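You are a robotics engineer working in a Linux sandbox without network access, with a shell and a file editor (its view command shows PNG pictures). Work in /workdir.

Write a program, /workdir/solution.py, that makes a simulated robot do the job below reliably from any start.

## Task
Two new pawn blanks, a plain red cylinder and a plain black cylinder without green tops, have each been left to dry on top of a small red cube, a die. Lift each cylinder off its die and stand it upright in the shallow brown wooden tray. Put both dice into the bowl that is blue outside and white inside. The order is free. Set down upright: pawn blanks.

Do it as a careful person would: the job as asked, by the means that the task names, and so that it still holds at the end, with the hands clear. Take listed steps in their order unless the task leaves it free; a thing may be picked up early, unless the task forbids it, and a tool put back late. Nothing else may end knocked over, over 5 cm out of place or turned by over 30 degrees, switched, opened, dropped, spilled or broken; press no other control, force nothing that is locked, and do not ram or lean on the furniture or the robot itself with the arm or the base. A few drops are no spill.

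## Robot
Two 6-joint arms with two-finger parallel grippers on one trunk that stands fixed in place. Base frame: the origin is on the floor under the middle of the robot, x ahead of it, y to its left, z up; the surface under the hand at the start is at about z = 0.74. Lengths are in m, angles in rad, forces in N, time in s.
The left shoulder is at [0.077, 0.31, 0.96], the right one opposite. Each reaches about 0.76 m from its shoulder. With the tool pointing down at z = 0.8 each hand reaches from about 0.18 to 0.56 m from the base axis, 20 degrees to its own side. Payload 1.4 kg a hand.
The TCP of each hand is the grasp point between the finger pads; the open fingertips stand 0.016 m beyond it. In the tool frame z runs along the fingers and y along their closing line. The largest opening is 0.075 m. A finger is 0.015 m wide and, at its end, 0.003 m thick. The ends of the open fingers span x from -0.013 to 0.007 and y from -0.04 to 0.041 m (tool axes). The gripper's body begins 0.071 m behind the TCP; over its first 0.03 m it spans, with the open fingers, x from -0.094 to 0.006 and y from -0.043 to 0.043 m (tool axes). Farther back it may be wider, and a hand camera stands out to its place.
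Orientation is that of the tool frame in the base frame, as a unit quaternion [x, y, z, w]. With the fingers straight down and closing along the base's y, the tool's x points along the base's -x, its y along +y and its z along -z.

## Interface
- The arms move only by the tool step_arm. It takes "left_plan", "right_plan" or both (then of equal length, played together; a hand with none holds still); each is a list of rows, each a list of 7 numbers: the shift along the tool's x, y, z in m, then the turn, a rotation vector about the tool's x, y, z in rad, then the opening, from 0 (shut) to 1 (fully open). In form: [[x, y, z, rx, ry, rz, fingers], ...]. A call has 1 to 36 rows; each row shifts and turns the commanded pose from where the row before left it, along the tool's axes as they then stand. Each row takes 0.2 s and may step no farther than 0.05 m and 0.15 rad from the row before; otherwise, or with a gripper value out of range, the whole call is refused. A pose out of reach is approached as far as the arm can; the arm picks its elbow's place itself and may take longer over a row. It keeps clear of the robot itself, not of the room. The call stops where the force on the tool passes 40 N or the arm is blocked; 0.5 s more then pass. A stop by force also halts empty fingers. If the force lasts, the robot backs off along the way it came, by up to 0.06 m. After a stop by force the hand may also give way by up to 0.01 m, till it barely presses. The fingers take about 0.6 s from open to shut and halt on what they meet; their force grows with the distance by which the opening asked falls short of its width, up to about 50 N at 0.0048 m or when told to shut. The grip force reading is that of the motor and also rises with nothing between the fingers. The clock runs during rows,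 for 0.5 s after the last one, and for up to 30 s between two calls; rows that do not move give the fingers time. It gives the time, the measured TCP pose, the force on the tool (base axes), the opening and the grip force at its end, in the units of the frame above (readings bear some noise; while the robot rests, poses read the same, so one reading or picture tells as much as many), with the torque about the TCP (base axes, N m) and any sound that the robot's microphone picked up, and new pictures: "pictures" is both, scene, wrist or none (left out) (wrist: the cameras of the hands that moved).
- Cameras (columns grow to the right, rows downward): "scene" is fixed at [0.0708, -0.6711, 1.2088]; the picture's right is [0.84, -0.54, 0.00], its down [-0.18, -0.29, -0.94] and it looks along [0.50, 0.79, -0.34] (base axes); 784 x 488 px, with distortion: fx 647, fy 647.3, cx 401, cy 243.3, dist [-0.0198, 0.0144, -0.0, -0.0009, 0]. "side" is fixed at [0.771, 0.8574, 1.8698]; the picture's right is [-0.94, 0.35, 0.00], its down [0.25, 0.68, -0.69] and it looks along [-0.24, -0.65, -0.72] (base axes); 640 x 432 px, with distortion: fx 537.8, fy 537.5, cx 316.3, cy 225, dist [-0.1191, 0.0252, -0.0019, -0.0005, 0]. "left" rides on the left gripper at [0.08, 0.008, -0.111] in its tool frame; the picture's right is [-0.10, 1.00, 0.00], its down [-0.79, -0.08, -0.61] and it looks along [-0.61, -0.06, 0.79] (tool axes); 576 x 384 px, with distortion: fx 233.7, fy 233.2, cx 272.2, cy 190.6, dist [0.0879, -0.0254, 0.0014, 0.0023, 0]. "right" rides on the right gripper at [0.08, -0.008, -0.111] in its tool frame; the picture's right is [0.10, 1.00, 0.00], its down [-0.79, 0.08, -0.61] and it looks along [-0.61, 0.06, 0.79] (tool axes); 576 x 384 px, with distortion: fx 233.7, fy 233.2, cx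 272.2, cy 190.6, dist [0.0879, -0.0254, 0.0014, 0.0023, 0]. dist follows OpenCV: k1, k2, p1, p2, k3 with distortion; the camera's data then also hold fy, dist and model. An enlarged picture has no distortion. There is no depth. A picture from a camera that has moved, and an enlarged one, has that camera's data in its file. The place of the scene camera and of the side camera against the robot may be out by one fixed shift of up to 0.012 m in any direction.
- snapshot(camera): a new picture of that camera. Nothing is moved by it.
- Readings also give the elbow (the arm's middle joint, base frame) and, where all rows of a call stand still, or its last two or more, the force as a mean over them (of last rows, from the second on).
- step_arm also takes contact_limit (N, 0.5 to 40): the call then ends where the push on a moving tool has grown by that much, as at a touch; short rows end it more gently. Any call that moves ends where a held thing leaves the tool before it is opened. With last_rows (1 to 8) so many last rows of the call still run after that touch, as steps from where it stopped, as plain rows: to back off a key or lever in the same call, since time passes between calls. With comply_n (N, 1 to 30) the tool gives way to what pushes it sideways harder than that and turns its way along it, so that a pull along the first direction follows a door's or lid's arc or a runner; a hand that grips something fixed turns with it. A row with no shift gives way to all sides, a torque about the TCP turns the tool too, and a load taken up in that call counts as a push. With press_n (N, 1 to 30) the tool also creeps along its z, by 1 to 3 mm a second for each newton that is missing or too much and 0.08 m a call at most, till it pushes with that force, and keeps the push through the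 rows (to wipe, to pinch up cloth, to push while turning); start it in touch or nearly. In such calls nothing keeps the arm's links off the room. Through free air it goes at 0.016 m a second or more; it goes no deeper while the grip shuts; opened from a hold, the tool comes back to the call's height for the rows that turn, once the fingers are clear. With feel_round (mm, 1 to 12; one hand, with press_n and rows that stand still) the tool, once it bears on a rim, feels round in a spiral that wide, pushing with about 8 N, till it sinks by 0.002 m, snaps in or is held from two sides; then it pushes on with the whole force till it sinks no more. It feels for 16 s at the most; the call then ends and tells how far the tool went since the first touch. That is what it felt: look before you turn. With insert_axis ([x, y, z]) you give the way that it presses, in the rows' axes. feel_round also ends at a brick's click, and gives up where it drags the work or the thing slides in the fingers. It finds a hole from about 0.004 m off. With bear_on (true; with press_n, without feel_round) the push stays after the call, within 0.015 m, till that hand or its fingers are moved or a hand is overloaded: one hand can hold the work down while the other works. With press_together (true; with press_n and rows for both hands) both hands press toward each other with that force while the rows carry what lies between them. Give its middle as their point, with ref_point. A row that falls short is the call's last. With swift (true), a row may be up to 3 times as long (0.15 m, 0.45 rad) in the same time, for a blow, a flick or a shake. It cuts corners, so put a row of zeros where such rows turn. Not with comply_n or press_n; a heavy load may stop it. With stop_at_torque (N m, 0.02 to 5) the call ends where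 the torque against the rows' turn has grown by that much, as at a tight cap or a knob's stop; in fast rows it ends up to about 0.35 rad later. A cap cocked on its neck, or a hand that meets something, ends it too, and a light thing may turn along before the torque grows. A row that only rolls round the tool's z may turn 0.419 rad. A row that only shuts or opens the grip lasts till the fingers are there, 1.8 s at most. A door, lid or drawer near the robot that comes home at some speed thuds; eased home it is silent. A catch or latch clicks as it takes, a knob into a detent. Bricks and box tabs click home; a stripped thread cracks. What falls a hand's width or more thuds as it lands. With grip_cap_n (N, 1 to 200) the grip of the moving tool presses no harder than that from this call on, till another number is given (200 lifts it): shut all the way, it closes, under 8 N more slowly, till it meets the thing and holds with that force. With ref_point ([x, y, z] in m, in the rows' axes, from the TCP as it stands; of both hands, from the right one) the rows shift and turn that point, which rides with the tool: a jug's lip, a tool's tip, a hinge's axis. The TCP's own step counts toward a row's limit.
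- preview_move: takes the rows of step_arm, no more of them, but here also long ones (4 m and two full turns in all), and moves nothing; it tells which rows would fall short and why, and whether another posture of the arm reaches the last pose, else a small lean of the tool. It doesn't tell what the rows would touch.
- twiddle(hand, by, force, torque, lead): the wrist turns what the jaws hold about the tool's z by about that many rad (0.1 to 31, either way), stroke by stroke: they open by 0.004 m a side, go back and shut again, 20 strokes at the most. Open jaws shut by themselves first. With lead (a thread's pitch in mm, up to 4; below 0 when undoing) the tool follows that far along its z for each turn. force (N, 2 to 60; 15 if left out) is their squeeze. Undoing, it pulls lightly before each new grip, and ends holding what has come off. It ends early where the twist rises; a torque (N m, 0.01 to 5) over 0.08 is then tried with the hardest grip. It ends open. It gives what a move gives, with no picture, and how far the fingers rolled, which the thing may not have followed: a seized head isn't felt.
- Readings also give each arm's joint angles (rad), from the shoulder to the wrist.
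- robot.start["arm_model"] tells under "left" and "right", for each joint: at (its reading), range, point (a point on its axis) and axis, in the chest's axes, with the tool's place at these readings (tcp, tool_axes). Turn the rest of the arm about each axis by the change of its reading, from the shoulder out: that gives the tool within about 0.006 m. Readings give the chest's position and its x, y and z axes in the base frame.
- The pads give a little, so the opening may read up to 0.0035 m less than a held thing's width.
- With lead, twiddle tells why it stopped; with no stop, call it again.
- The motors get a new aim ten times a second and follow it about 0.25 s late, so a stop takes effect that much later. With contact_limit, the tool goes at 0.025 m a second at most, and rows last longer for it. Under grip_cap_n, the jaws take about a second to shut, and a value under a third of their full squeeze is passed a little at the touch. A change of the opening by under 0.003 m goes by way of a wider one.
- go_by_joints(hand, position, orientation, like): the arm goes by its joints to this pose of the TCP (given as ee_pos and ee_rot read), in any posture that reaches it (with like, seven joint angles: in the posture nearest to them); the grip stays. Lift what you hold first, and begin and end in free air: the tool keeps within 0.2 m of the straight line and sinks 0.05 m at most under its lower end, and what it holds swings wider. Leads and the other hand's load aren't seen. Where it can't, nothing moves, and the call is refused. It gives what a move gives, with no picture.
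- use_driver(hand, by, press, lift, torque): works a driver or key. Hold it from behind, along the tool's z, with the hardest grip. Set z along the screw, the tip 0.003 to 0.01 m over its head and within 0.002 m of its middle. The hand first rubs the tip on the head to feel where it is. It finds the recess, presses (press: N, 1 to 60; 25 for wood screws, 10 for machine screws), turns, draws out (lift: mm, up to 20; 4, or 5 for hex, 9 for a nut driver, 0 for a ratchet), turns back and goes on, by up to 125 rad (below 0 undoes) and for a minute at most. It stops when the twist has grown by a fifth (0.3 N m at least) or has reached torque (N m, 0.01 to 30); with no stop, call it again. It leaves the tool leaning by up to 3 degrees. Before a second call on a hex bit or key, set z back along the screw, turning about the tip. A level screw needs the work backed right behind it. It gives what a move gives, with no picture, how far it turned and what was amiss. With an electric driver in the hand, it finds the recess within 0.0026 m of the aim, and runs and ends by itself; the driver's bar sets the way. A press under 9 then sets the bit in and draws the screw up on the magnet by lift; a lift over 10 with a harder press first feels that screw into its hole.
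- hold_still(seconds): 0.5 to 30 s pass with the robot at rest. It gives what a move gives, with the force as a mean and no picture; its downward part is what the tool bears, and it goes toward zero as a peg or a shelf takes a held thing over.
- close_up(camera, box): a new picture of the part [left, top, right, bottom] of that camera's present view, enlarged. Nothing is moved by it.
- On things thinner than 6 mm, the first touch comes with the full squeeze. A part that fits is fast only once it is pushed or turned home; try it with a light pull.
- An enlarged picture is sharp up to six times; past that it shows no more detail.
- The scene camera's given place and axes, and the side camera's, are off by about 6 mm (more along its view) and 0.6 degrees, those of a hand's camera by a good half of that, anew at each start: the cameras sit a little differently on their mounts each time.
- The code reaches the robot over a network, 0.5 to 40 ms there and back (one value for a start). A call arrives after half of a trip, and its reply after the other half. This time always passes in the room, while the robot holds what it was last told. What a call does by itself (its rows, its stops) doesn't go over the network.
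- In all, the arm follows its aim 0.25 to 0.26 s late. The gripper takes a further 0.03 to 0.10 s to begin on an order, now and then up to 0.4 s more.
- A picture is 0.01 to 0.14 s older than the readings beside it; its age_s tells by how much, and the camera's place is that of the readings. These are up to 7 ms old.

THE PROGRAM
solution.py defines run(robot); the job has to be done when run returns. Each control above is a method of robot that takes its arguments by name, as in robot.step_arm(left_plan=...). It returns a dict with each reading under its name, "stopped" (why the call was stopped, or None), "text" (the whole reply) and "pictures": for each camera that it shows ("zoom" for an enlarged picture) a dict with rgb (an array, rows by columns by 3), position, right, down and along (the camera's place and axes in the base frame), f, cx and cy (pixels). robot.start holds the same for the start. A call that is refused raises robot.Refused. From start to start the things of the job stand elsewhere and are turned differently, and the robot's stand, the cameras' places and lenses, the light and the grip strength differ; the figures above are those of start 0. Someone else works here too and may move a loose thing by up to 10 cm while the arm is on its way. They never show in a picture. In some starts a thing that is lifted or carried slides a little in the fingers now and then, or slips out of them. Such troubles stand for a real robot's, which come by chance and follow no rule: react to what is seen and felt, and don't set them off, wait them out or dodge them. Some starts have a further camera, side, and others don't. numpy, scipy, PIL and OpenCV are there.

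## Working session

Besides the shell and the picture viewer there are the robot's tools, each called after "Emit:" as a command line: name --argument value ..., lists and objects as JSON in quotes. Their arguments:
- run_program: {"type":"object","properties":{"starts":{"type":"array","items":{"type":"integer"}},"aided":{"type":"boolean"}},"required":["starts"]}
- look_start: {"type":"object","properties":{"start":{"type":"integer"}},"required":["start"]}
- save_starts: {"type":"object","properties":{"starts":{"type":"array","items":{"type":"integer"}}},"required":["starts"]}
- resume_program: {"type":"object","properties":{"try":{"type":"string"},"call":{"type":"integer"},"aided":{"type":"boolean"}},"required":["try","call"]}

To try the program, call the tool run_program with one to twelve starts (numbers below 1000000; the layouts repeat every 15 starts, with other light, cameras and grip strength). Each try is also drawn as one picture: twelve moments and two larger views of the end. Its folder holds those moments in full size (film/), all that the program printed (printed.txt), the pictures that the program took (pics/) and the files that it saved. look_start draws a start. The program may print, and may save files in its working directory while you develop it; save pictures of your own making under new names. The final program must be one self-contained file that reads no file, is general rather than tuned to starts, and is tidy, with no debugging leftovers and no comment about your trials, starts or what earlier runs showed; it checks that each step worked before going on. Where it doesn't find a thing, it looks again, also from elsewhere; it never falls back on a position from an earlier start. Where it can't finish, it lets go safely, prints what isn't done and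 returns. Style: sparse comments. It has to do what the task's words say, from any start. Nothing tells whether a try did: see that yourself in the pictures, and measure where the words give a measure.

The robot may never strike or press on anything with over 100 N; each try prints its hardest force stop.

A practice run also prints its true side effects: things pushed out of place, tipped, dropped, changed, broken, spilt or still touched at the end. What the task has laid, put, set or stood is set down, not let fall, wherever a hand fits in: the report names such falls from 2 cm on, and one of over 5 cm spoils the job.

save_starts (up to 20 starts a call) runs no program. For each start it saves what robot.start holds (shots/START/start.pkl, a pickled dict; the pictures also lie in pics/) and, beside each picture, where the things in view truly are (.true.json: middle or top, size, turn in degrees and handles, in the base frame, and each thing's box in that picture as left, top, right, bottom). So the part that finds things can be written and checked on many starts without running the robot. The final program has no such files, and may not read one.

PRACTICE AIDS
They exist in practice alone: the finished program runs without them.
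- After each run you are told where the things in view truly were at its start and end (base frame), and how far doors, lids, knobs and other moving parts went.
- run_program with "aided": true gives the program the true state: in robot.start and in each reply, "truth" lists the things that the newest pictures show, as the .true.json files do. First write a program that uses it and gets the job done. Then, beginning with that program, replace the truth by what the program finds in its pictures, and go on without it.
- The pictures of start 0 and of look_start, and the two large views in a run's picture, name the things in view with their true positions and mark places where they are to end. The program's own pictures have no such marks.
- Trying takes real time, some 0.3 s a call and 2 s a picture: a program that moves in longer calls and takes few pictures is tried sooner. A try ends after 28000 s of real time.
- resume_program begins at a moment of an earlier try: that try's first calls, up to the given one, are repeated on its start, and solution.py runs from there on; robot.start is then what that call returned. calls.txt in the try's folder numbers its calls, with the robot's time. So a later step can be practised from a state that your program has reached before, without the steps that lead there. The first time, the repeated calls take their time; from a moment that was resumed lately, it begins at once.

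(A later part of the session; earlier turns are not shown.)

```bash
cd /workdir && cat parts/c_view.py parts/d_fit.py
```

```text
def ramp(value, low, high):
    return np.clip((value - low) / (high - low), 0, 1)


def hull(points):
    return cv2.convexHull(points.astype(np.float32), returnPoints=False)[:, 0]


class View:
    """A picture with its camera, and its colours measured against the table's."""

    def __init__(self, name, picture, arm=None, whole=None):
        self.name, self.arm = name, arm
        self.rgb = cv2.GaussianBlur(picture["rgb"].astype(np.float32), (0, 0), 0.8)
        self.size = np.array(self.rgb.shape[1::-1])
        self.place, self.axes = camera_of(picture)
        self.focal = np.array([picture["f"], picture.get("fy", picture["f"])])
        self.centre = np.array([picture["cx"], picture["cy"]])
        self.dist = np.array(picture.get("dist", np.zeros(5)), float)
        self.tool = arm.reading if arm else (self.place, np.eye(3))
        self.width = arm.width if arm else 0.0
        self.mount = arm.mount if arm else np.zeros(3)
        self.error, self.covariance = np.zeros(6), np.diag(np.array([0.008] * 3 + [0.6 * DEG] * 3) ** 2)
        if source := arm or whole:
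            self.error, self.covariance = source.error, source.covariance
        logs = np.log(self.rgb + 8)
        tones = np.dstack([logs[..., 0] - logs[..., 1], logs[..., 1] - logs[..., 2], logs.max(axis=2)])
        self.table = self.table_tone(tones) if whole is None else whole.table
        warm, yellow, light = np.moveaxis(tones - self.table.astype(np.float32), 2, 0)
        light = np.exp(light)
        wood = ramp(warm, -0.11, -0.06) * ramp(warm, 0.5, 0.36) * ramp(yellow, -0.22, -0.12) * ramp(light, 0.22, 0.32)
        red = ramp(warm, 0.4, 0.7)
        black = ramp(light, 0.3, 0.2) * (1 - red)
        blue = ramp(yellow, -0.45, -0.65) * ramp(warm, -0.2, -0.35)
        white = ramp(yellow, -0.1, -0.19) * ramp(warm, -0.03, -0.09) * ramp(light, 0.35, 0.5)
        other = (1 - wood) * ramp(light, 0.75, 0.55) * (1 - blue)
        reddish = 0.65 * ramp(warm, 0.07, 0.22) + 0.35 * red
        self.cues = {
            "red": np.maximum(reddish, 0.7 * other) * (1 - black * ramp(warm, 0.3, 0.15)),
            "black": np.maximum(black, 0.7 * other * ramp(warm, 0.3, 0.1)),
            "tray": ramp(warm, 0.02, 0.12) * ramp(warm, 0.6, 0.4) * ramp(light, 0.2, 0.3) * ramp(yellow, -0.35, -0.25),
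            "bowl": np.maximum(blue, white),
            "white": white * ramp(yellow, -0.55, -0.38),
        }
        self.masks = {"red": red > 0.5, "reddish": warm > 0.18, "black": black > 0.5, "blue": blue > 0.5, "wood": wood > 0.5}
        self.hand = self.hidden()

    def learn(self, error, covariance):
        self.error, self.covariance = error, covariance
        if self.arm:
            self.arm.error, self.arm.covariance = error, covariance

    def cue(self, name, scale):
        """The red cue comes with the pips of a die closed over."""
        if name != "red":
            return self.cues[name]
        radius = min(int(0.0017 * scale + 0.5), 12)
        if radius not in self.cues:
            self.cues[radius] = cv2.morphologyEx(self.cues[name].astype(np.float32), cv2.MORPH_CLOSE, disc(radius))
        return self.cues[radius]

    def table_tone(self, tones):
        grid = np.stack(np.meshgrid(np.linspace(0.25, 0.8, 40), np.linspace(-0.4, 0.4, 50), TABLE), -1).reshape(-1, 3)
        pixels = self.pixels(grid)
        pixels = pixels[self.inside(pixels)].astype(int)
        found = tones[pixels[:, 1], pixels[:, 0]]
        found = found[(np.abs(found[:, 0] - 0.17) < 0.15) & (np.abs(found[:, 1] - 0.32) < 0.2) & (found[:, 2] > 4.4)]
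        if len(found) < 20:
            return np.array([0.17, 0.29, 5.3])
        found = found[found[:, 0] < np.percentile(found[:, 0], 25) + 0.05]
        return np.median(found, axis=0)

    def camera(self, error=None):
        error = self.error if error is None else error
        tcp, axes = self.tool
        spin = turn(error[3:])
        return tcp + error[:3] + spin @ (self.place + axes @ self.mount - tcp), self.axes @ spin.T

    def flat(self, points, error=None):
        place, axes = self.camera(error)
        seen = (np.atleast_2d(points) - place) @ axes.T
        return seen[:, :2] / np.maximum(seen[:, 2:], 0.005)

    def distort(self, flat):
        k1, k2, p1, p2, _ = self.dist
        x, y = flat.T
        r = np.minimum(x * x + y * y, 2.5)
        gain = 1 + k1 * r + k2 * r * r
        bent = np.stack([x * gain + 2 * p1 * x * y + p2 * (r + 2 * x * x), y * gain + p1 * (r + 2 * y * y) + 2 * p2 * x * y], 1)
        return bent * self.focal + self.centre

    def pixels(self, points, error=None):
        return self.distort(self.flat(points, error))

    def rays(self, pixels):
        pixels = np.atleast_2d(pixels)
        flat = (pixels - self.centre) / self.focal
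        for _ in range(8):
            flat = flat + (pixels - self.distort(flat)) / self.focal
        return np.c_[flat, np.ones(len(flat))] @ self.camera()[1]

    def on_plane(self, pixels, height):
        place, rays = self.camera()[0], self.rays(pixels)
        return place + rays * ((height - place[2]) / np.minimum(rays[:, 2], -0.02))[:, None]

    def scale(self, point):
        place, axes = self.camera()
        return self.focal[0] / max((point - place) @ axes[2], 0.02)

    def inside(self, pixels, margin=2):
        return ((pixels >= margin) & (pixels <= self.size - 1 - margin)).all(axis=-1)

    def from_tool(self, points):
        tcp, axes = self.tool
        return tcp + self.error[:3] + np.asarray(points) @ (turn(self.error[3:]) @ axes).T

    def silhouette(self, points, error=None):
        flat = self.flat(points, error)
        corners = flat[hull(flat)]
        steps = np.linspace(0, 1, 6, endpoint=False)[:, None, None]
        line = (corners + steps * (np.roll(corners, -1, 0) - corners)).swapaxes(0, 1).reshape(-1, 2)
        mask = np.zeros(self.rgb.shape[:2], np.uint8)
        cv2.fillPoly(mask, [np.clip(self.distort(line) * 8, -8e4, 8e4).round().astype(np.int32)], 1, shift=3)
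        return mask > 0

    def hidden(self):
        """Pixels that the hand itself covers."""
        mask = np.zeros(self.rgb.shape[:2], bool)
        if self.arm:
            for side in (-1, 1):
                for pair in zip(FINGER, FINGER[1:]):
                    box = [(x, side * (self.width / 2 + y), z) for z, front, back, thick in pair
                           for x in (front, back + 0.001) for y in (-0.0005, thick + 0.0015)]
                    mask |= self.silhouette(self.from_tool(box))
            mask |= self.silhouette(self.from_tool([(x, y, z) for x in (-0.094, 0.012) for y in (-0.06, 0.06) for z in (-0.055, -0.11)]))
        return mask

    def fingertips(self):
        """Where the two fingertips show, or None if the background hides one."""
        found = []
        for side in (-1, 1):
            tip = FINGERTIP * [1, side, 1] + [0, side * self.width / 2, 0]
            here, ahead = self.pixels(self.from_tool([tip, tip + [0.0008, 0, 0.0006]]))
            span = np.arange(-110, 111) / 10
            across = (ahead - here) @ [[0, 1], [-1, 0]]
            grid = here - span[:, None, None] * (ahead - here) + span[None, :, None] * across
            light = sample(self.rgb.max(axis=2), grid)
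            dim, bright = np.percentile(light, [2, 60])
            dark = light < (dim + bright) / 2
            count, labels, stats, _ = cv2.connectedComponentsWithStats(dark.astype(np.uint8))
            if count < 2 or not self.inside(grid).all():
                return None
            best = 1 + np.argmax(stats[1:, 4])
            top = stats[best, 1]
            if not 0 < top < 180 or top + stats[best, 3] < len(span):
                return None
            near, far = (np.nonzero(labels[top + depth] == best)[0] for depth in (12, 35))
            if not (15 < len(near) < 50 and len(near) <= len(far) < 75) or near[0] == 0 or near[-1] == len(span) - 1:
                return None
            found.append((tip, here - span[top] * (ahead - here) + span[near].mean() * across))
        return found

    def calibrate(self):
        """Find how the hand camera sits on its mount, from the open fingertips."""
        found = self.fingertips()
        if found:
            tips, pixels = map(np.array, zip(*found))

            def misses(mount):
                self.mount = mount
                return (self.pixels(self.from_tool(tips)) - pixels).ravel() / self.scale(self.from_tool(tips[0]))

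            result = least_squares(lambda mount: 1000 * misses(mount), np.zeros(3))
            if np.abs(result.fun).max() < 0.6 and np.linalg.norm(result.x) < 0.025:
                self.arm.mount, self.arm.calibrated = result.x, True


def sample(image, pixels):
    pixels = pixels.astype(np.float32)
    return cv2.remap(image.astype(np.float32, copy=False), pixels[..., 0], pixels[..., 1], cv2.INTER_LINEAR, borderMode=cv2.BORDER_REPLICATE)


def rings(profile, count=48):
    angles = np.linspace(0, 2 * np.pi, count, endpoint=False)
    return np.array([(r * np.cos(a), r * np.sin(a), z) for r, z in profile for a in angles])


def subdivide(line, count):
    steps = np.arange((len(line) - 1) * count + 1) / count
    return np.stack([np.interp(steps, np.arange(len(line)), column) for column in np.transpose(line)], 1)


def rounded_box(half, radius):
    ball = rings([(radius * np.cos(a), radius * np.sin(a)) for a in np.array([-90, -55, -20, 20, 55, 90]) * DEG], 12)
    ball = ball @ about(2, 15 * DEG)
    return ball + np.sign(ball.round(9)) * (np.array(half) - radius)


DIE_POINTS = rounded_box([DIE / 2] * 3, 0.0017)
PAWN_POINTS = rings([(PAWN_RADIUS, -PAWN_LENGTH / 2), (PAWN_RADIUS, PAWN_LENGTH / 2)])
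TRAY_POINTS = rounded_box([*TRAY_HALF, TRAY_HEIGHT / 2], 0.003) + [0, 0, TRAY_HEIGHT / 2]
BOWL_POINTS, BOWL_RIM = rings(BOWL_OUTSIDE), rings(BOWL_OUTSIDE[-1:], 90)
BOWL_FLOOR = rings([(0.028, 0.012), (0.028, 0.024)])
BOWL_WALL = subdivide(np.array(BOWL_INSIDE), 5)


class Thing:
    """kind: tray, bowl, die, or a pawn that is stacked, standing or lying; pose: x, y, yaw; base: what it rests on."""

    def __init__(self, kind, pose, colour="red", base=TABLE):
        self.kind, self.colour, self.base = kind, colour, base
        self.pose = np.array(pose, float)
        self.small = kind not in ("tray", "bowl")
        self.quality, self.doubt = 0.0, 0.005
        self.sighting = None

    @property
    def foot(self):
        return np.array([self.pose[0], self.pose[1], self.base])

    @property
    def pawn(self):
        return self.small and self.kind != "die"

    def __str__(self):
        return f"{self.colour} pawn blank" if self.pawn else self.kind

    def gap(self, point):
        return np.linalg.norm(self.pose[:2] - point[:2])

    def local(self, points):
        return (points - self.foot) @ about(2, self.pose[2])

    def holds(self, point):
        """Whether this tray or bowl has the point within its walls."""
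        if self.kind == "bowl":
            return self.gap(point) < 0.05
        return bool((np.abs(self.local(point)[:2]) < TRAY_HALF - TRAY_WALL).all())

    def distance(self, points):
        """From each point to the thing's surface; what lies under an overhang counts as touching."""
        local = self.local(points)
        radius, height = np.hypot(local[:, 0], local[:, 1]), local[:, 2]
        if self.kind == "bowl":
            gaps = np.hypot(np.maximum(radius - BOWL_RADIUS, 0), np.maximum(height - BOWL_HEIGHT, 0))
            inner = radius < BOWL_WALL[-1, 0]
            radius, height = radius[inner], height[inner]
            gaps[inner] = np.hypot(radius[:, None] - BOWL_WALL[3:, 0], height[:, None] - BOWL_WALL[3:, 1]).min(axis=1)
            gaps[inner] *= np.sign(height - np.interp(radius, *BOWL_WALL.T))
            return gaps
        if self.kind == "tray":
            out = np.abs(local[:, :2]) - TRAY_HALF + TRAY_WALL / 2
            aside = np.abs(np.linalg.norm(np.maximum(out, 0), axis=1) + np.minimum(out.max(axis=1), 0)) - TRAY_WALL / 2
            over = height - TRAY_HEIGHT
        elif self.kind == "lying":
            aside, over = np.abs(local[:, 0]) - PAWN_LENGTH / 2, np.hypot(local[:, 1], height - PAWN_RADIUS) - PAWN_RADIUS
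        else:
            aside = radius - (PAWN_RADIUS if self.kind == "standing" else 0.0105)
            over = height - {"die": DIE, "standing": PAWN_LENGTH, "stacked": DIE + PAWN_LENGTH}[self.kind]
        return np.hypot(np.maximum(aside, 0), np.maximum(over, 0)) + np.minimum(np.maximum(aside, over), 0)

    def parts(self):
        """Convex parts in the thing's own frame, each with the colour cue that shows it."""
        die = (DIE_POINTS + [0, 0, DIE / 2], "red")
        return {
            "tray": [(TRAY_POINTS, "tray")],
            "bowl": [(BOWL_RIM, "white")],
            "die": [die],
            "stacked": [(PAWN_POINTS + [0, 0, DIE + PAWN_LENGTH / 2], self.colour), die],
            "standing": [(PAWN_POINTS + [0, 0, PAWN_LENGTH / 2], self.colour)],
            "lying": [(PAWN_POINTS[:, ::-1] + [0, 0, PAWN_RADIUS], self.colour)],
        }[self.kind]

    def placed(self, points, pose=None):
        x, y, yaw = self.pose if pose is None else pose
        return points @ about(2, yaw).T + [x, y, self.base]

    def points(self):
        return self.placed(BOWL_POINTS if self.kind == "bowl" else np.vstack([points for points, _ in self.parts()]))


def outline(view, points, world, error, count):
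    """Evenly spread points on a convex part's silhouette, with their pixels and outward normals."""
    flat = view.flat(world, error)
    order = hull(flat)
    after = np.roll(order, -1)
    lengths = np.linalg.norm(flat[after] - flat[order], axis=1) + 1e-12
    ends = np.cumsum(lengths)
    along = (np.arange(count) + 0.5) / count * ends[-1]
    edge = np.searchsorted(ends, along)
    share = (1 - (ends[edge] - along) / lengths[edge])[:, None]
    first, second = order[edge], after[edge]
    spots = world[first] + share * (world[second] - world[first])
    pixels = view.pixels(spots, error)
    tangents = view.pixels(spots + 0.01 * (world[second] - world[first]), error) - pixels
    normals = tangents[:, ::-1] * [1, -1] / (np.linalg.norm(tangents, axis=1, keepdims=True) + 1e-12)
    normals *= np.sign(((pixels - pixels.mean(axis=0)) * normals).sum(axis=1, keepdims=True))
    return points[first] + share * (points[second] - points[first]), pixels, normals


def edge_offsets(view, cue, pixels, normals, reach, gloss):
    """How far out along each normal the thing ends, and how clearly.

    Glossy sides mirror the table, so the sharp step of the edge may lie up to gloss beyond the end of the cue.
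    """
    reach, gloss = 2 * int(reach), 2 * int(gloss) + 4
    steps = np.arange(-reach - gloss, reach + 7) / 2
    line = pixels[:, None] + steps[None, :, None] * normals[:, None]
    shown, colours = sample(cue, line), sample(view.rgb, line)
    at = np.arange(gloss, gloss + 2 * reach + 1)
    inside = np.max([shown[:, at - back] for back in range(2, gloss + 1, 2)], axis=0)
    drop = inside - (shown[:, at + 2] + shown[:, at + 4] + shown[:, at + 6]) / 3
    change = np.linalg.norm(colours[:, at + 2] - colours[:, at - 2], axis=2)
    best = np.argmax(drop * change * (1 - 0.45 * (steps[at] / (reach / 2 + 1)) ** 2), axis=1)
    change *= np.abs(np.arange(len(at)) - best[:, None]) <= 3
    change = np.maximum(change - 0.6 * change.max(axis=1, keepdims=True), 0) + 1e-9 * (at == at[best][:, None])
    return change @ steps[at] / change.sum(axis=1), drop[np.arange(len(best)), best]


def disc(radius):
    return cv2.getStructuringElement(cv2.MORPH_ELLIPSE, (2 * int(radius) + 1,) * 2)


GLOSS = {"red": 0.002, "black": 0.0018, "tray": 0.001, "white": 0.0}


def fit(view, parts, place, start, mean, prior, reach, slop):
    """Fit place(points, x) to the picture's edges; x ends with the camera's error.

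    Returns x, its covariance and the share of the visible outline that lies on an edge.
    """
    scale = view.scale(place(parts[0][0], start).mean(axis=0))
    noise = np.hypot(0.4, slop * scale)
    # One more unknown goes in front: how far blur moves all edges inward.
    x, mean = np.r_[BLUR, start], np.r_[BLUR, mean]
    stiffness = np.linalg.inv(block_diag(np.hypot(0.3, slop * scale / 2) ** 2, prior))
    for wide in [w for w in reach * 0.7 ** np.arange(12) if w > 3 + noise] + [3 + noise] * 3:
        found, covered, total = [], view.hand, 0
        for points, cue in parts:
            world = place(points, x[1:])
            spots, pixels, normals = outline(view, points, world, x[-6:], 90)
            column, row = np.clip(pixels + 1.5 * normals, 0, view.size - 1).round().astype(int).T
            free = view.inside(pixels, 4) & ~covered[row, column]
            if len(parts) > 1 and not found:
                covered = covered | view.silhouette(world, x[-6:])
                if cue == parts[1][1]:
                    free &= ~view.silhouette(place(parts[1][0], x[1:]), x[-6:])[row, column]
            offsets, clear = edge_offsets(view, view.cue(cue, scale), pixels, normals, wide, GLOSS[cue] * scale)
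            keep = free & (clear > 0.3)
            total += free.sum()
            found.append((spots[keep], pixels[keep] + offsets[keep, None] * normals[keep], normals[keep]))
        spots, edges, normals = (np.vstack(column) for column in zip(*found))
        if len(spots) < 10:
            return start, prior, 0.0

        def misses(x):
            return ((view.pixels(place(spots, x[1:]), x[-6:]) - edges) * normals).sum(axis=1) - x[0]

        miss = misses(x)
        slope = np.stack([(misses(x + 1e-5 * unit) - miss) / 1e-5 for unit in np.eye(len(x))], 1)
        step, spread = np.zeros(len(x)), max(noise, wide / 3 - 0.65)
        for _ in range(3):
            weights = 1 / (1 + ((miss + slope @ step) / (1.5 * spread)) ** 2) / (8 * spread**2)
            covariance = np.linalg.inv(stiffness + slope.T @ (weights[:, None] * slope))
            step = covariance @ (stiffness @ (mean - x) - slope.T @ (weights * miss))
        x = x + step
    return x[1:], covariance[1:, 1:], np.exp(-0.5 * (misses(x) / (0.3 + 1.5 * noise)) ** 2).sum() / max(total, 45)
```

```bash
cd /workdir && cat parts/e_world.py parts/f_plan.py
```

```text
def blobs(view, mask, height, smallest, largest):
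    """Patches of the mask that lie in the work area and have a fitting size in square metres."""
    count, labels, stats, middles = cv2.connectedComponentsWithStats(mask.astype(np.uint8))
    for label in np.nonzero(stats[1:, 4] >= 8)[0] + 1:
        spot = view.on_plane(middles[label], height)[0]
        if 0.15 < spot[0] < 0.88 and abs(spot[1]) < 0.5 and smallest < stats[label, 4] / view.scale(spot) ** 2 < largest:
            yield labels == label, middles[label], spot


def centroid(mask):
    moments = cv2.moments(mask.astype(np.uint8))
    return np.array([moments["m10"], moments["m01"]]) / max(moments["m00"], 1)


def grown(mask, radius):
    return cv2.dilate(mask.astype(np.uint8), disc(radius)) > 0


def share(mask, region):
    return (mask & region).sum() / max(region.sum(), 1)


class World:
    """Where the tray, the bowl, the pawn blanks and the loose dice were last seen."""

    def __init__(self):
        self.tray = self.bowl = self.held = None
        self.pieces = []

    @property
    def things(self):
        return [thing for thing in (self.tray, self.bowl, *self.pieces) if thing]

    def floor(self, point):
        if self.tray and self.tray.holds(point):
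            return TABLE + TRAY_FLOOR
        if self.bowl and self.bowl.holds(point):
            return TABLE + np.interp(self.bowl.gap(point) + DIE / 2, *BOWL_WALL.T)
        return TABLE

    def in_place(self, piece):
        container = self.tray if piece.pawn else self.bowl
        return piece.kind in ("standing", "die") and container is not None and container.holds(piece.foot)

    def match(self, view, thing, reach, known=None):
        """Fit the thing from its present pose; known is where it was seen before, if it has stayed there."""
        anchored = known is not None and known.gap(thing.foot) < 0.018 + 1.5 * known.doubt
        mean = np.r_[known.pose[:2] if anchored else thing.pose[:2], thing.pose[2], view.error]
        prior = np.zeros((9, 9))
        prior[:3, :3] = np.diag([known.doubt if anchored else 0.05] * 2 + [0.6]) ** 2
        prior[3:, 3:] = view.covariance
        x, covariance, met = fit(view, thing.parts(), lambda points, x: thing.placed(points, x[:3]),
                                 np.r_[thing.pose, view.error], mean, prior, reach, 0.00015 if thing.small else 0.0007)
        strain = (x - mean)[3:] @ np.linalg.solve(view.covariance, (x - mean)[3:])
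        thing.pose, thing.sighting = x[:3], (x[3:], covariance[3:, 3:])
        thing.doubt = np.clip(np.sqrt(covariance[0, 0] + covariance[1, 1]), 0.005, 0.02)
        thing.quality = met * np.exp(-max(strain - 6, 0) / 40)
        return thing

    def container_guesses(self, view, kind):
        height = TABLE + (0.013 if kind == "tray" else 0.055)
        mask = cv2.morphologyEx(((view.cues[kind] > 0.6) & ~view.hand).astype(np.uint8), cv2.MORPH_OPEN, disc(1))
        for blob, _, _ in blobs(view, mask, height, 0.0015, 0.035):
            rim = np.argwhere(blob & grown(~blob, 1))[:, ::-1]
            (x, y), sides, angle = cv2.minAreaRect(view.on_plane(rim, height)[:, :2].astype(np.float32))
            if kind == "tray":
                yield from ((x, y, (angle + 90 * (sides[0] < sides[1]) + extra) * DEG) for extra in (0, 35, -35, 90))
            elif share(view.masks["blue"], blob) > 0.01:
                yield x, y, 0
        if kind == "bowl":
            for _, _, spot in blobs(view, view.masks["blue"] & ~view.hand, height, 0.0008, 0.012):
                away = (spot - view.camera()[0])[:2]
                yield *(spot[:2] + 0.045 * away / np.linalg.norm(away)), 0

    def find_container(self, view, kind):
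        known = getattr(self, kind)
        own = (view.cues[kind] > 0.15) | view.masks["red"] | view.masks["black"]
        telling = view.cues[kind] > 0.6 if kind == "tray" else view.masks["blue"]
        fits = []
        for pose in [*([known.pose] if known else []), *self.container_guesses(view, kind)]:
            thing = Thing(kind, pose)
            self.match(view, thing, min(0.03 * view.scale(thing.foot), 50), known)
            whole = view.silhouette(thing.points(), thing.sighting[0])
            body, ring = whole & ~view.hand, grown(whole, 6) & ~grown(whole, 2) & ~view.hand
            thing.quality *= min(1, 1.15 * share(own, body)) ** 2 * min(1, 1.15 * share(~telling, ring)) ** 2
            shown = share(body, whole) * view.inside(view.pixels(thing.points())).mean()
            stayed = bool(known) and known.gap(thing.foot) < 0.015 + known.doubt and (
                kind == "bowl" or abs(wrap(thing.pose[2] - known.pose[2], np.pi)) < 12 * DEG)
            if share(telling, body) > 0.01 and (thing.quality > 0.45 and shown > 0.5 if stayed else thing.quality > 0.6 and shown > 0.7):
                fits.append((thing.quality + 0.12 * stayed, thing))
        if not fits:
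            return None
        best = max(fits, key=lambda option: option[0])[1]
        view.learn(*best.sighting)
        for piece in self.pieces:
            if known and known.holds(piece.foot):
                change = wrap(best.pose[2] - known.pose[2], np.pi) if kind == "tray" else 0.0
                piece.pose = np.r_[best.pose[:2] + (about(2, change) @ (piece.foot - known.foot))[:2], piece.pose[2] + change]
        setattr(self, kind, best)
        return best

    def bowl_mouth(self, view):
        return view.silhouette(self.bowl.placed(rings(BOWL_INSIDE[-1:]))) & ~view.hand

    def bowl_floor_shown(self, view):
        floor = self.bowl.placed(BOWL_FLOOR)
        return view.inside(view.pixels(floor)).all() * share(self.bowl_mouth(view), view.silhouette(floor))

    def count_dice(self, view):
        """Enter the dice in the bowl by their red area, since they may touch; the rim may hide known ones."""
        red = cv2.morphologyEx(view.masks["reddish"].astype(np.uint8), cv2.MORPH_CLOSE, disc(0.002 * view.scale(self.bowl.foot)))
        red = (red > 0) & ~grown(~self.bowl_mouth(view), 0.003 * view.scale(self.bowl.foot))
        base = TABLE + BOWL_INSIDE[0][1]
        spot = view.on_plane(centroid(red), base + DIE / 2)[0] if red.any() else self.bowl.foot
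        single = np.mean([view.silhouette(Thing("die", [*spot[:2], yaw * DEG], base=base).points()).sum() for yaw in (0, 30, 60)])
        dice = [Thing("die", [*spot[:2], 0], base=base) for least in (0.35, 1.12) if red.sum() > least * single]
        others = [piece for piece in self.pieces if not self.bowl.holds(piece.foot)]
        if len(others) + len(dice) < len(self.pieces) and self.bowl_floor_shown(view) < 0.97:
            return []
        self.pieces = others + dice
        return dice

    def guesses(self, view, colour, blob, middle):
        """Each way a piece could make this patch of colour."""
        options = [(kind, colour) for kind in ("stacked", "standing", "lying")]
        for kind, shade in options + ([("die", "red"), ("stacked", "black")] if colour == "red" else []):
            for yaw in {"standing": (0,), "lying": range(0, 180, 20)}.get(kind, (0, 30, 60)):
                thing = Thing(kind, [0, 0, yaw * DEG], shade)
                points = np.vstack([points for points, cue in thing.parts() if cue == colour])
                height = (points[:, 2].min() + points[:, 2].max()) / 2
                for _ in range(2):
                    thing.pose[:2] = view.on_plane(middle, thing.base + height)[0, :2]
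                    thing.base = self.floor(thing.foot)
                shown = view.silhouette(thing.placed(points)) & ~view.hand
                overlap = (shown & blob).sum() / (shown | blob).sum()
                if overlap > 0.35 and (kind != "stacked" or thing.base == TABLE):
                    yield overlap, thing

    def find_pieces(self, view, around=None):
        """The pieces that show outside the bowl."""
        found = []
        hidden = view.hand | (self.bowl_mouth(view) if self.bowl else False)
        for colour in ("red", "black"):
            for blob, middle, spot in blobs(view, view.masks[colour] & ~hidden, TABLE + 0.018, 0.00005, 0.0014):
                if spot[0] > 0.78 or around and around.gap(spot) > 0.045:
                    continue
                blob = cv2.morphologyEx(blob.astype(np.uint8), cv2.MORPH_CLOSE, disc(min(0.002 * view.scale(spot), 12))) > 0
                tried = []
                for _, thing in sorted(self.guesses(view, colour, blob, centroid(blob)), key=lambda guess: -guess[0]):
                    if tried.count((thing.kind, thing.colour)) < (2 if thing.kind == "lying" else 3):
                        tried.append((thing.kind, thing.colour))
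                        found.append(self.judge(view, thing))
        chosen = []
        for thing in sorted(found, key=lambda thing: -thing.quality):
            body = view.silhouette(thing.points(), thing.sighting[0])
            if thing.quality > 0.42 and all(share(taken, body) < 0.4 and share(body, taken) < 0.4 for _, taken in chosen):
                chosen.append((thing, body))
        return [thing for thing, _ in chosen]

    def judge(self, view, thing):
        """Fit a guess, and rate it by its edges, its colours and the plain ground around it."""
        known, scale = self.same_as(thing), view.scale(thing.foot)
        self.match(view, thing, max(0.0035 * scale, 3), known)
        body = np.zeros_like(view.hand)
        for points, colour in thing.parts():
            part = view.silhouette(thing.placed(points), thing.sighting[0]) & ~body
            own = view.masks["reddish" if body.any() else colour]
            body |= part
            thing.quality *= min(1, 1.8 * share(own, part & ~view.hand))
            thing.quality *= (1 - share(view.masks["black" if colour == "red" else "red"] & ~own, part & ~view.hand)) ** 0.5
        ring = grown(body, min(0.003 * scale + 2, 15)) & ~grown(body, 0.0004 * scale + 1) & ~view.hand
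        thing.quality *= (1 - share(view.masks["red"] | view.masks["black"], ring)) ** 2
        thing.quality *= min(1, 0.25 + share(view.masks["wood"], ring))
        thing.quality *= 1.0 if known else 0.96
        return thing

    def same_as(self, thing):
        """The known piece that a sighting shows unchanged, if there is one."""
        like = [piece for piece in self.pieces
                if (piece.kind, piece.colour) == (thing.kind, thing.colour) and piece.gap(thing.foot) < 0.025]
        return min(like, key=lambda piece: piece.gap(thing.foot), default=None)

    def note(self, thing, taken=()):
        """Enter a sighting, in place of what it contradicts; returns the piece as it is now kept."""
        if thing.pawn:
            known = next((piece for piece in self.pieces if piece.pawn and piece.colour == thing.colour), None)
            if known in taken or self.held and self.held.pawn and self.held.colour == thing.colour:
                return None
        else:
            dice = [piece for piece in self.pieces if piece.kind == "die" and piece not in taken]
            known = min(dice, key=lambda piece: piece.gap(thing.foot), default=None)
            if self.dice() < 2 and (known is None or known.gap(thing.foot) > 0.02):
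                known = None
            elif known is None or known.gap(thing.foot) > 0.14:
                return None
        if known is None:
            self.pieces.append(known := thing)
        vars(known).update(vars(thing))
        if known.kind == "stacked" and self.dice() > 2:
            self.pieces.remove(min((piece for piece in self.pieces if piece.kind == "die"), key=lambda die: die.gap(known.foot), default=known))
        return known

    def dice(self):
        return sum(piece.kind in ("die", "stacked") for piece in (*self.pieces, self.held) if piece)

    def missing(self):
        colours = [piece.colour for piece in (*self.pieces, self.held) if piece and piece.pawn]
        return ([kind for kind in ("tray", "bowl") if getattr(self, kind) is None] + ["die"] * (2 - self.dice())
                + [f"{colour} pawn blank" for colour in ("red", "black") if colour not in colours])


def hand_points(opening):
    fingers = [(x, side * (opening / 2 + y), z) for z, front, back, thick in subdivide(np.array(FINGER), 3)
               for x in np.linspace(front, back, 4) for y in (0, thick) for side in (-1, 1)]
    body = [(x, y, z) for x in (-0.094, -0.04, 0.007) for y in np.linspace(-0.043, 0.043, 5) for z in (-0.071, -0.085, -0.1)]
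    bracket = [(x, y, -0.107) for x in (0.025, 0.045, 0.065) for y in (-0.025, 0, 0.025)]
    camera = [(0.087 + 0.02 * np.cos(a), y, -0.12 + 0.02 * np.sin(a)) for a in np.arange(8) * np.pi / 4 for y in (-0.025, 0, 0.025)]
    return np.array(fingers + body + bracket + camera)


HAND = {opening: hand_points(opening) for opening in (0.046, 0.036, RELEASE_OPENING)}


def room(things, points):
    return min((thing.distance(points).min() for thing in things), default=1.0)


def awkwardness(arm, position, axes, hand, things):
    """What it costs to have the hand in this pose: nothing with ample reach and clearance."""
    spare = arm.spare(position, axes)
    if spare < LEAST_SPARE:
        return np.inf
    points = position + hand @ axes.T
    gaps = [(points[hand[:, 2] < -0.03, 2].min() - TABLE, 16)]
    gaps += [(thing.distance(points).min(), 4 if thing.kind == "die" else 16) for thing in things if thing.gap(position) < 0.26]
    if min(gaps)[0] < -0.002:
        return np.inf
    return sum(weight * max(1 - gap / 0.02, 0) ** 3 for gap, weight in gaps) + 1.5 * max(1 - spare / 0.025, 0)


def cheapest(options, extra):
    """The best of the options, each a cost and details; extra(*details) adds to the cost."""
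    best = np.inf, None
    for cost, *details in sorted(options, key=lambda option: option[0]):
        if cost >= best[0]:
            break
        cost += extra(*details)
        if cost < best[0]:
            best = cost, details
    return best


def grasp_pose(piece, heading, tilt):
    """The fingertips on either side of the piece, a little above what it rests on."""
    axes = tool_axes(heading, tilt)
    upright = piece.kind in ("stacked", "standing")
    position = piece.foot - axes @ ((-0.002, 0, 0.006) if upright else (-0.001, 0, 0.011))
    if piece.kind == "lying" and abs(wrap(heading - piece.pose[2], np.pi)) < 45 * DEG:
        position -= 0.004 * level(heading)
    tips = {"stacked": DIE + 0.007, "standing": 0.007, "lying": 0.0035, "die": 0.004}[piece.kind]
    position[2] = piece.base + tips - min(axes[2] @ (x, 0, 0.016) for x in (-0.006, 0.006))
    return position, axes


class Grip:
    """How a piece sits in a hand: its middle and its axes in the tool frame."""

    def __init__(self, arm, piece, position, axes):
        self.arm, self.piece = arm, piece
        self.shape = PAWN_POINTS if piece.pawn else DIE_POINTS
        heading = attitude(axes)[0]
        height = {"stacked": DIE + PAWN_LENGTH / 2, "standing": PAWN_LENGTH / 2, "lying": PAWN_RADIUS, "die": DIE / 2}[piece.kind]
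        self.middle = (piece.foot + height * UP - position) @ axes * [1, 0, 1]
        self.by_ends = piece.kind == "lying" and abs(wrap(heading - piece.pose[2], np.pi)) > 45 * DEG
        own = np.eye(3) if piece.kind != "lying" else about(0 if self.by_ends else 1, np.pi / 2)
        self.axes = axes.T @ about(2, heading) @ own
        self.width = PAWN_LENGTH if self.by_ends else 2 * PAWN_RADIUS if piece.pawn else DIE

    @property
    def points(self):
        return self.shape @ self.axes.T + self.middle

    @property
    def upright(self):
        """The tool's tilt at which the piece stands upright."""
        return wrap(np.arctan2(self.axes[0, 2], self.axes[2, 2]), np.pi)

    @property
    def opening(self):
        return 0.046 if self.by_ends else RELEASE_OPENING

    def holding(self):
        return self.width - 0.0045 < self.arm.width < self.width + 0.0025

    def resting(self, spot, heading, tilt):
        """The tool's pose with the piece set down on the spot."""
        axes = tool_axes(heading, tilt)
        position = spot - axes @ self.middle
        position[2] = spot[2] - (self.points @ axes[2]).min()
        return position, axes


def plan_release(world, grip, ground, kind):
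    """Cost and (spot, heading, tilt) for leaving the held piece as kind on the ground: tray, bowl or table."""
    arm, container = grip.arm, getattr(world, ground, None)
    things = [thing for thing in world.things if thing is not grip.piece]
    others = [thing for thing in things if thing.small]
    if ground == "tray":
        spots = [((abs(u) - 0.031) ** 2 / 0.02**2 + (v / 0.018) ** 2, container.placed(np.array([u, v, TRAY_FLOOR])))
                 for u in (-0.042, -0.031, -0.016, 0, 0.016, 0.031, 0.042) for v in (-0.022, -0.012, 0, 0.012, 0.022)]
    elif ground == "bowl":
        # Dice go to either side of the middle, and a finger may brush one that lies there already.
        frame, things = about(2, arm.links.bearing(container.foot)), [thing for thing in things if not thing.small]
        spots = [(drop / 0.003 + 3 * (drop > 0.017) + (v == 0), container.foot + frame @ (u, v, BOWL_INSIDE[0][1] + drop))
                 for u in np.arange(-0.02, 0.016, 0.005) for v in (-0.012, 0, 0.012) for drop in (0, 0.005, 0.01, 0.015, 0.022, 0.03)]
    else:
        spots = [(3 * np.linalg.norm([x - 0.38, y - 0.12 * arm.sign]), np.array([x, y, TABLE]))
                 for x in np.arange(0.32, 0.47, 0.035) for y in np.arange(-0.24, 0.25, 0.04)]
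        spots = [(cost, spot) for cost, spot in spots if room(things, spot[None] + 0.02 * UP) > 0.055]
    if kind == "standing":
        tilts = [] if grip.by_ends else [((lean / 5) ** 2, grip.upright + lean * DEG) for lean in (0, 3, -3, 6, -6, 10, -10, 14, -14)]
    elif kind == "lying" and not grip.by_ends:
        tilts = [(0, wrap(grip.upright + np.pi / 2, np.pi))]
    else:
        tilts = [(abs(wrap(tilt * DEG - grip.upright, np.pi / 2)), tilt * DEG) for tilt in range(18, 50, 3)] + [(0, grip.upright)]
    swings = {"table": np.arange(-100, 101, 20), "tray": np.arange(-45, 46, 15), "bowl": np.arange(-20, 21, 20)}[ground] * DEG
    wanted = np.pi / 2 * grip.by_ends
    options = []
    for cost, spot in spots:
        # The far side is filled first, so that the hand need not reach over anything later.
        cost += 6 * (0.05 - (spot - container.foot) @ level(arm.links.bearing(spot))) if container else 0
        cost += sum(8 * max(1 - piece.distance(spot[None] + 0.01 * UP)[0] / 0.032, 0) ** 2 * (piece.pawn or piece.gap(spot) < 0.021) for piece in others)
        for swing in swings:
            turned = (abs(swing) - wanted) ** 2 * (4 if kind == "lying" else 0.3 if ground == "table" else 1.5)
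            options += [(cost + turned + leaning, spot, arm.links.bearing(spot) + swing, tilt) for leaning, tilt in tilts]
    return cheapest(options, lambda *place: awkwardness(arm, *grip.resting(*place), HAND[grip.opening], things))


def plan_delivery(world, grip, aside=False):
    """Cost, ground, kind and place: where the piece belongs or, if the grip won't do for that, a spot to take it anew."""
    ways = [(0, "bowl", "die"), (60, "table", "die")]
    if grip.piece.pawn:
        ways = [(0, "tray", "standing"), (12, "table", "standing"), (24, "table", "lying")]
    best = np.inf, None, None, None
    for extra, ground, kind in ways[aside:]:
        if extra < best[0]:
            cost, place = plan_release(world, grip, ground, kind)
            if cost + extra < best[0]:
                best = cost + extra, ground, kind, place
    return best


def plan_grasp(world, arms, piece):
    """Cost and (arm, heading, tilt, opening), with an eye to the delivery."""
    options, deliveries = [], {}
    for arm in arms:
        bearing = arm.links.bearing(piece.foot)
        if piece.kind in ("stacked", "standing"):
            headings = [(0, bearing + swing * DEG) for swing in range(-90, 91, 15)]
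        else:
            headings = [((skew / 12) ** 2, piece.pose[2] + (quarter + skew) * DEG) for quarter in range(0, 360, 90) for skew in (-12, -6, 0, 6, 12)]
        for cost, heading in headings:
            swing = wrap(heading - bearing)
            cost += swing**2 + 0.4 * (arm is not arms[0]) + 4 * np.linalg.norm((piece.foot - arm.links.base)[:2])
            options += [(cost + ((tilt - 30) / 14) ** 2 + narrow, arm, bearing + swing, tilt * DEG, opening)
                        for tilt in range(18, 49, 3) for narrow, opening in ((0, 0.046), (0.8, 0.036)) if abs(swing) < 1.9]
    things = [thing for thing in world.things if thing is not piece]

    def extra(arm, heading, tilt, opening):
        pose = grasp_pose(piece, heading, tilt)
        cost = awkwardness(arm, *pose, HAND[opening], things)
        grip = Grip(arm, piece, *pose)
        if cost == np.inf or opening < grip.width + 0.012:
            return np.inf
        key = arm, piece.pawn and tilt, grip.by_ends
        if key not in deliveries:
            deliveries[key] = plan_delivery(world, grip)[0]
        return cost + deliveries[key]

    return cheapest(options, extra)


def route(arm, position, axes, height):
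    """Poses that lead straight up to the height and then across to the goal, or to the point above it."""
    (here, now), (heading, tilt) = arm.pose, attitude(axes)
    first = np.r_[here[:2], max(here[2], height), attitude(now)]
    last = np.r_[position[:2], max(position[2], height), heading, tilt]
    count = int(max(np.linalg.norm((last - first)[:3]) / 0.03, np.abs(last - first)[3:].max() / 0.14)) + 1
    return [arm.within_reach(way[:3], tool_axes(*way[3:])) for way in np.linspace(first, last, count + 1)]


def vantage(arm, point, heading, distance, wanted):
    """A pose that shows the point clear of the fingers, at a slant as near to the wanted one as the arm allows."""
    options = []
    for slant in np.arange(16, 66, 3) * DEG:
        axes = tool_axes(heading, slant - 17 * DEG)
        position = point + distance * (np.cos(slant) * UP - np.sin(slant) * level(heading)) - axes @ arm.camera[0]
        position[2] = max(position[2], TRAVEL_HEIGHT)
        reached = position[0] > 0.25 and arm.spare(position, axes) > LEAST_SPARE
        options.append((abs(slant - wanted) - 2 * reached, position, axes))
    return min(options, key=lambda option: option[0])[1:]
```

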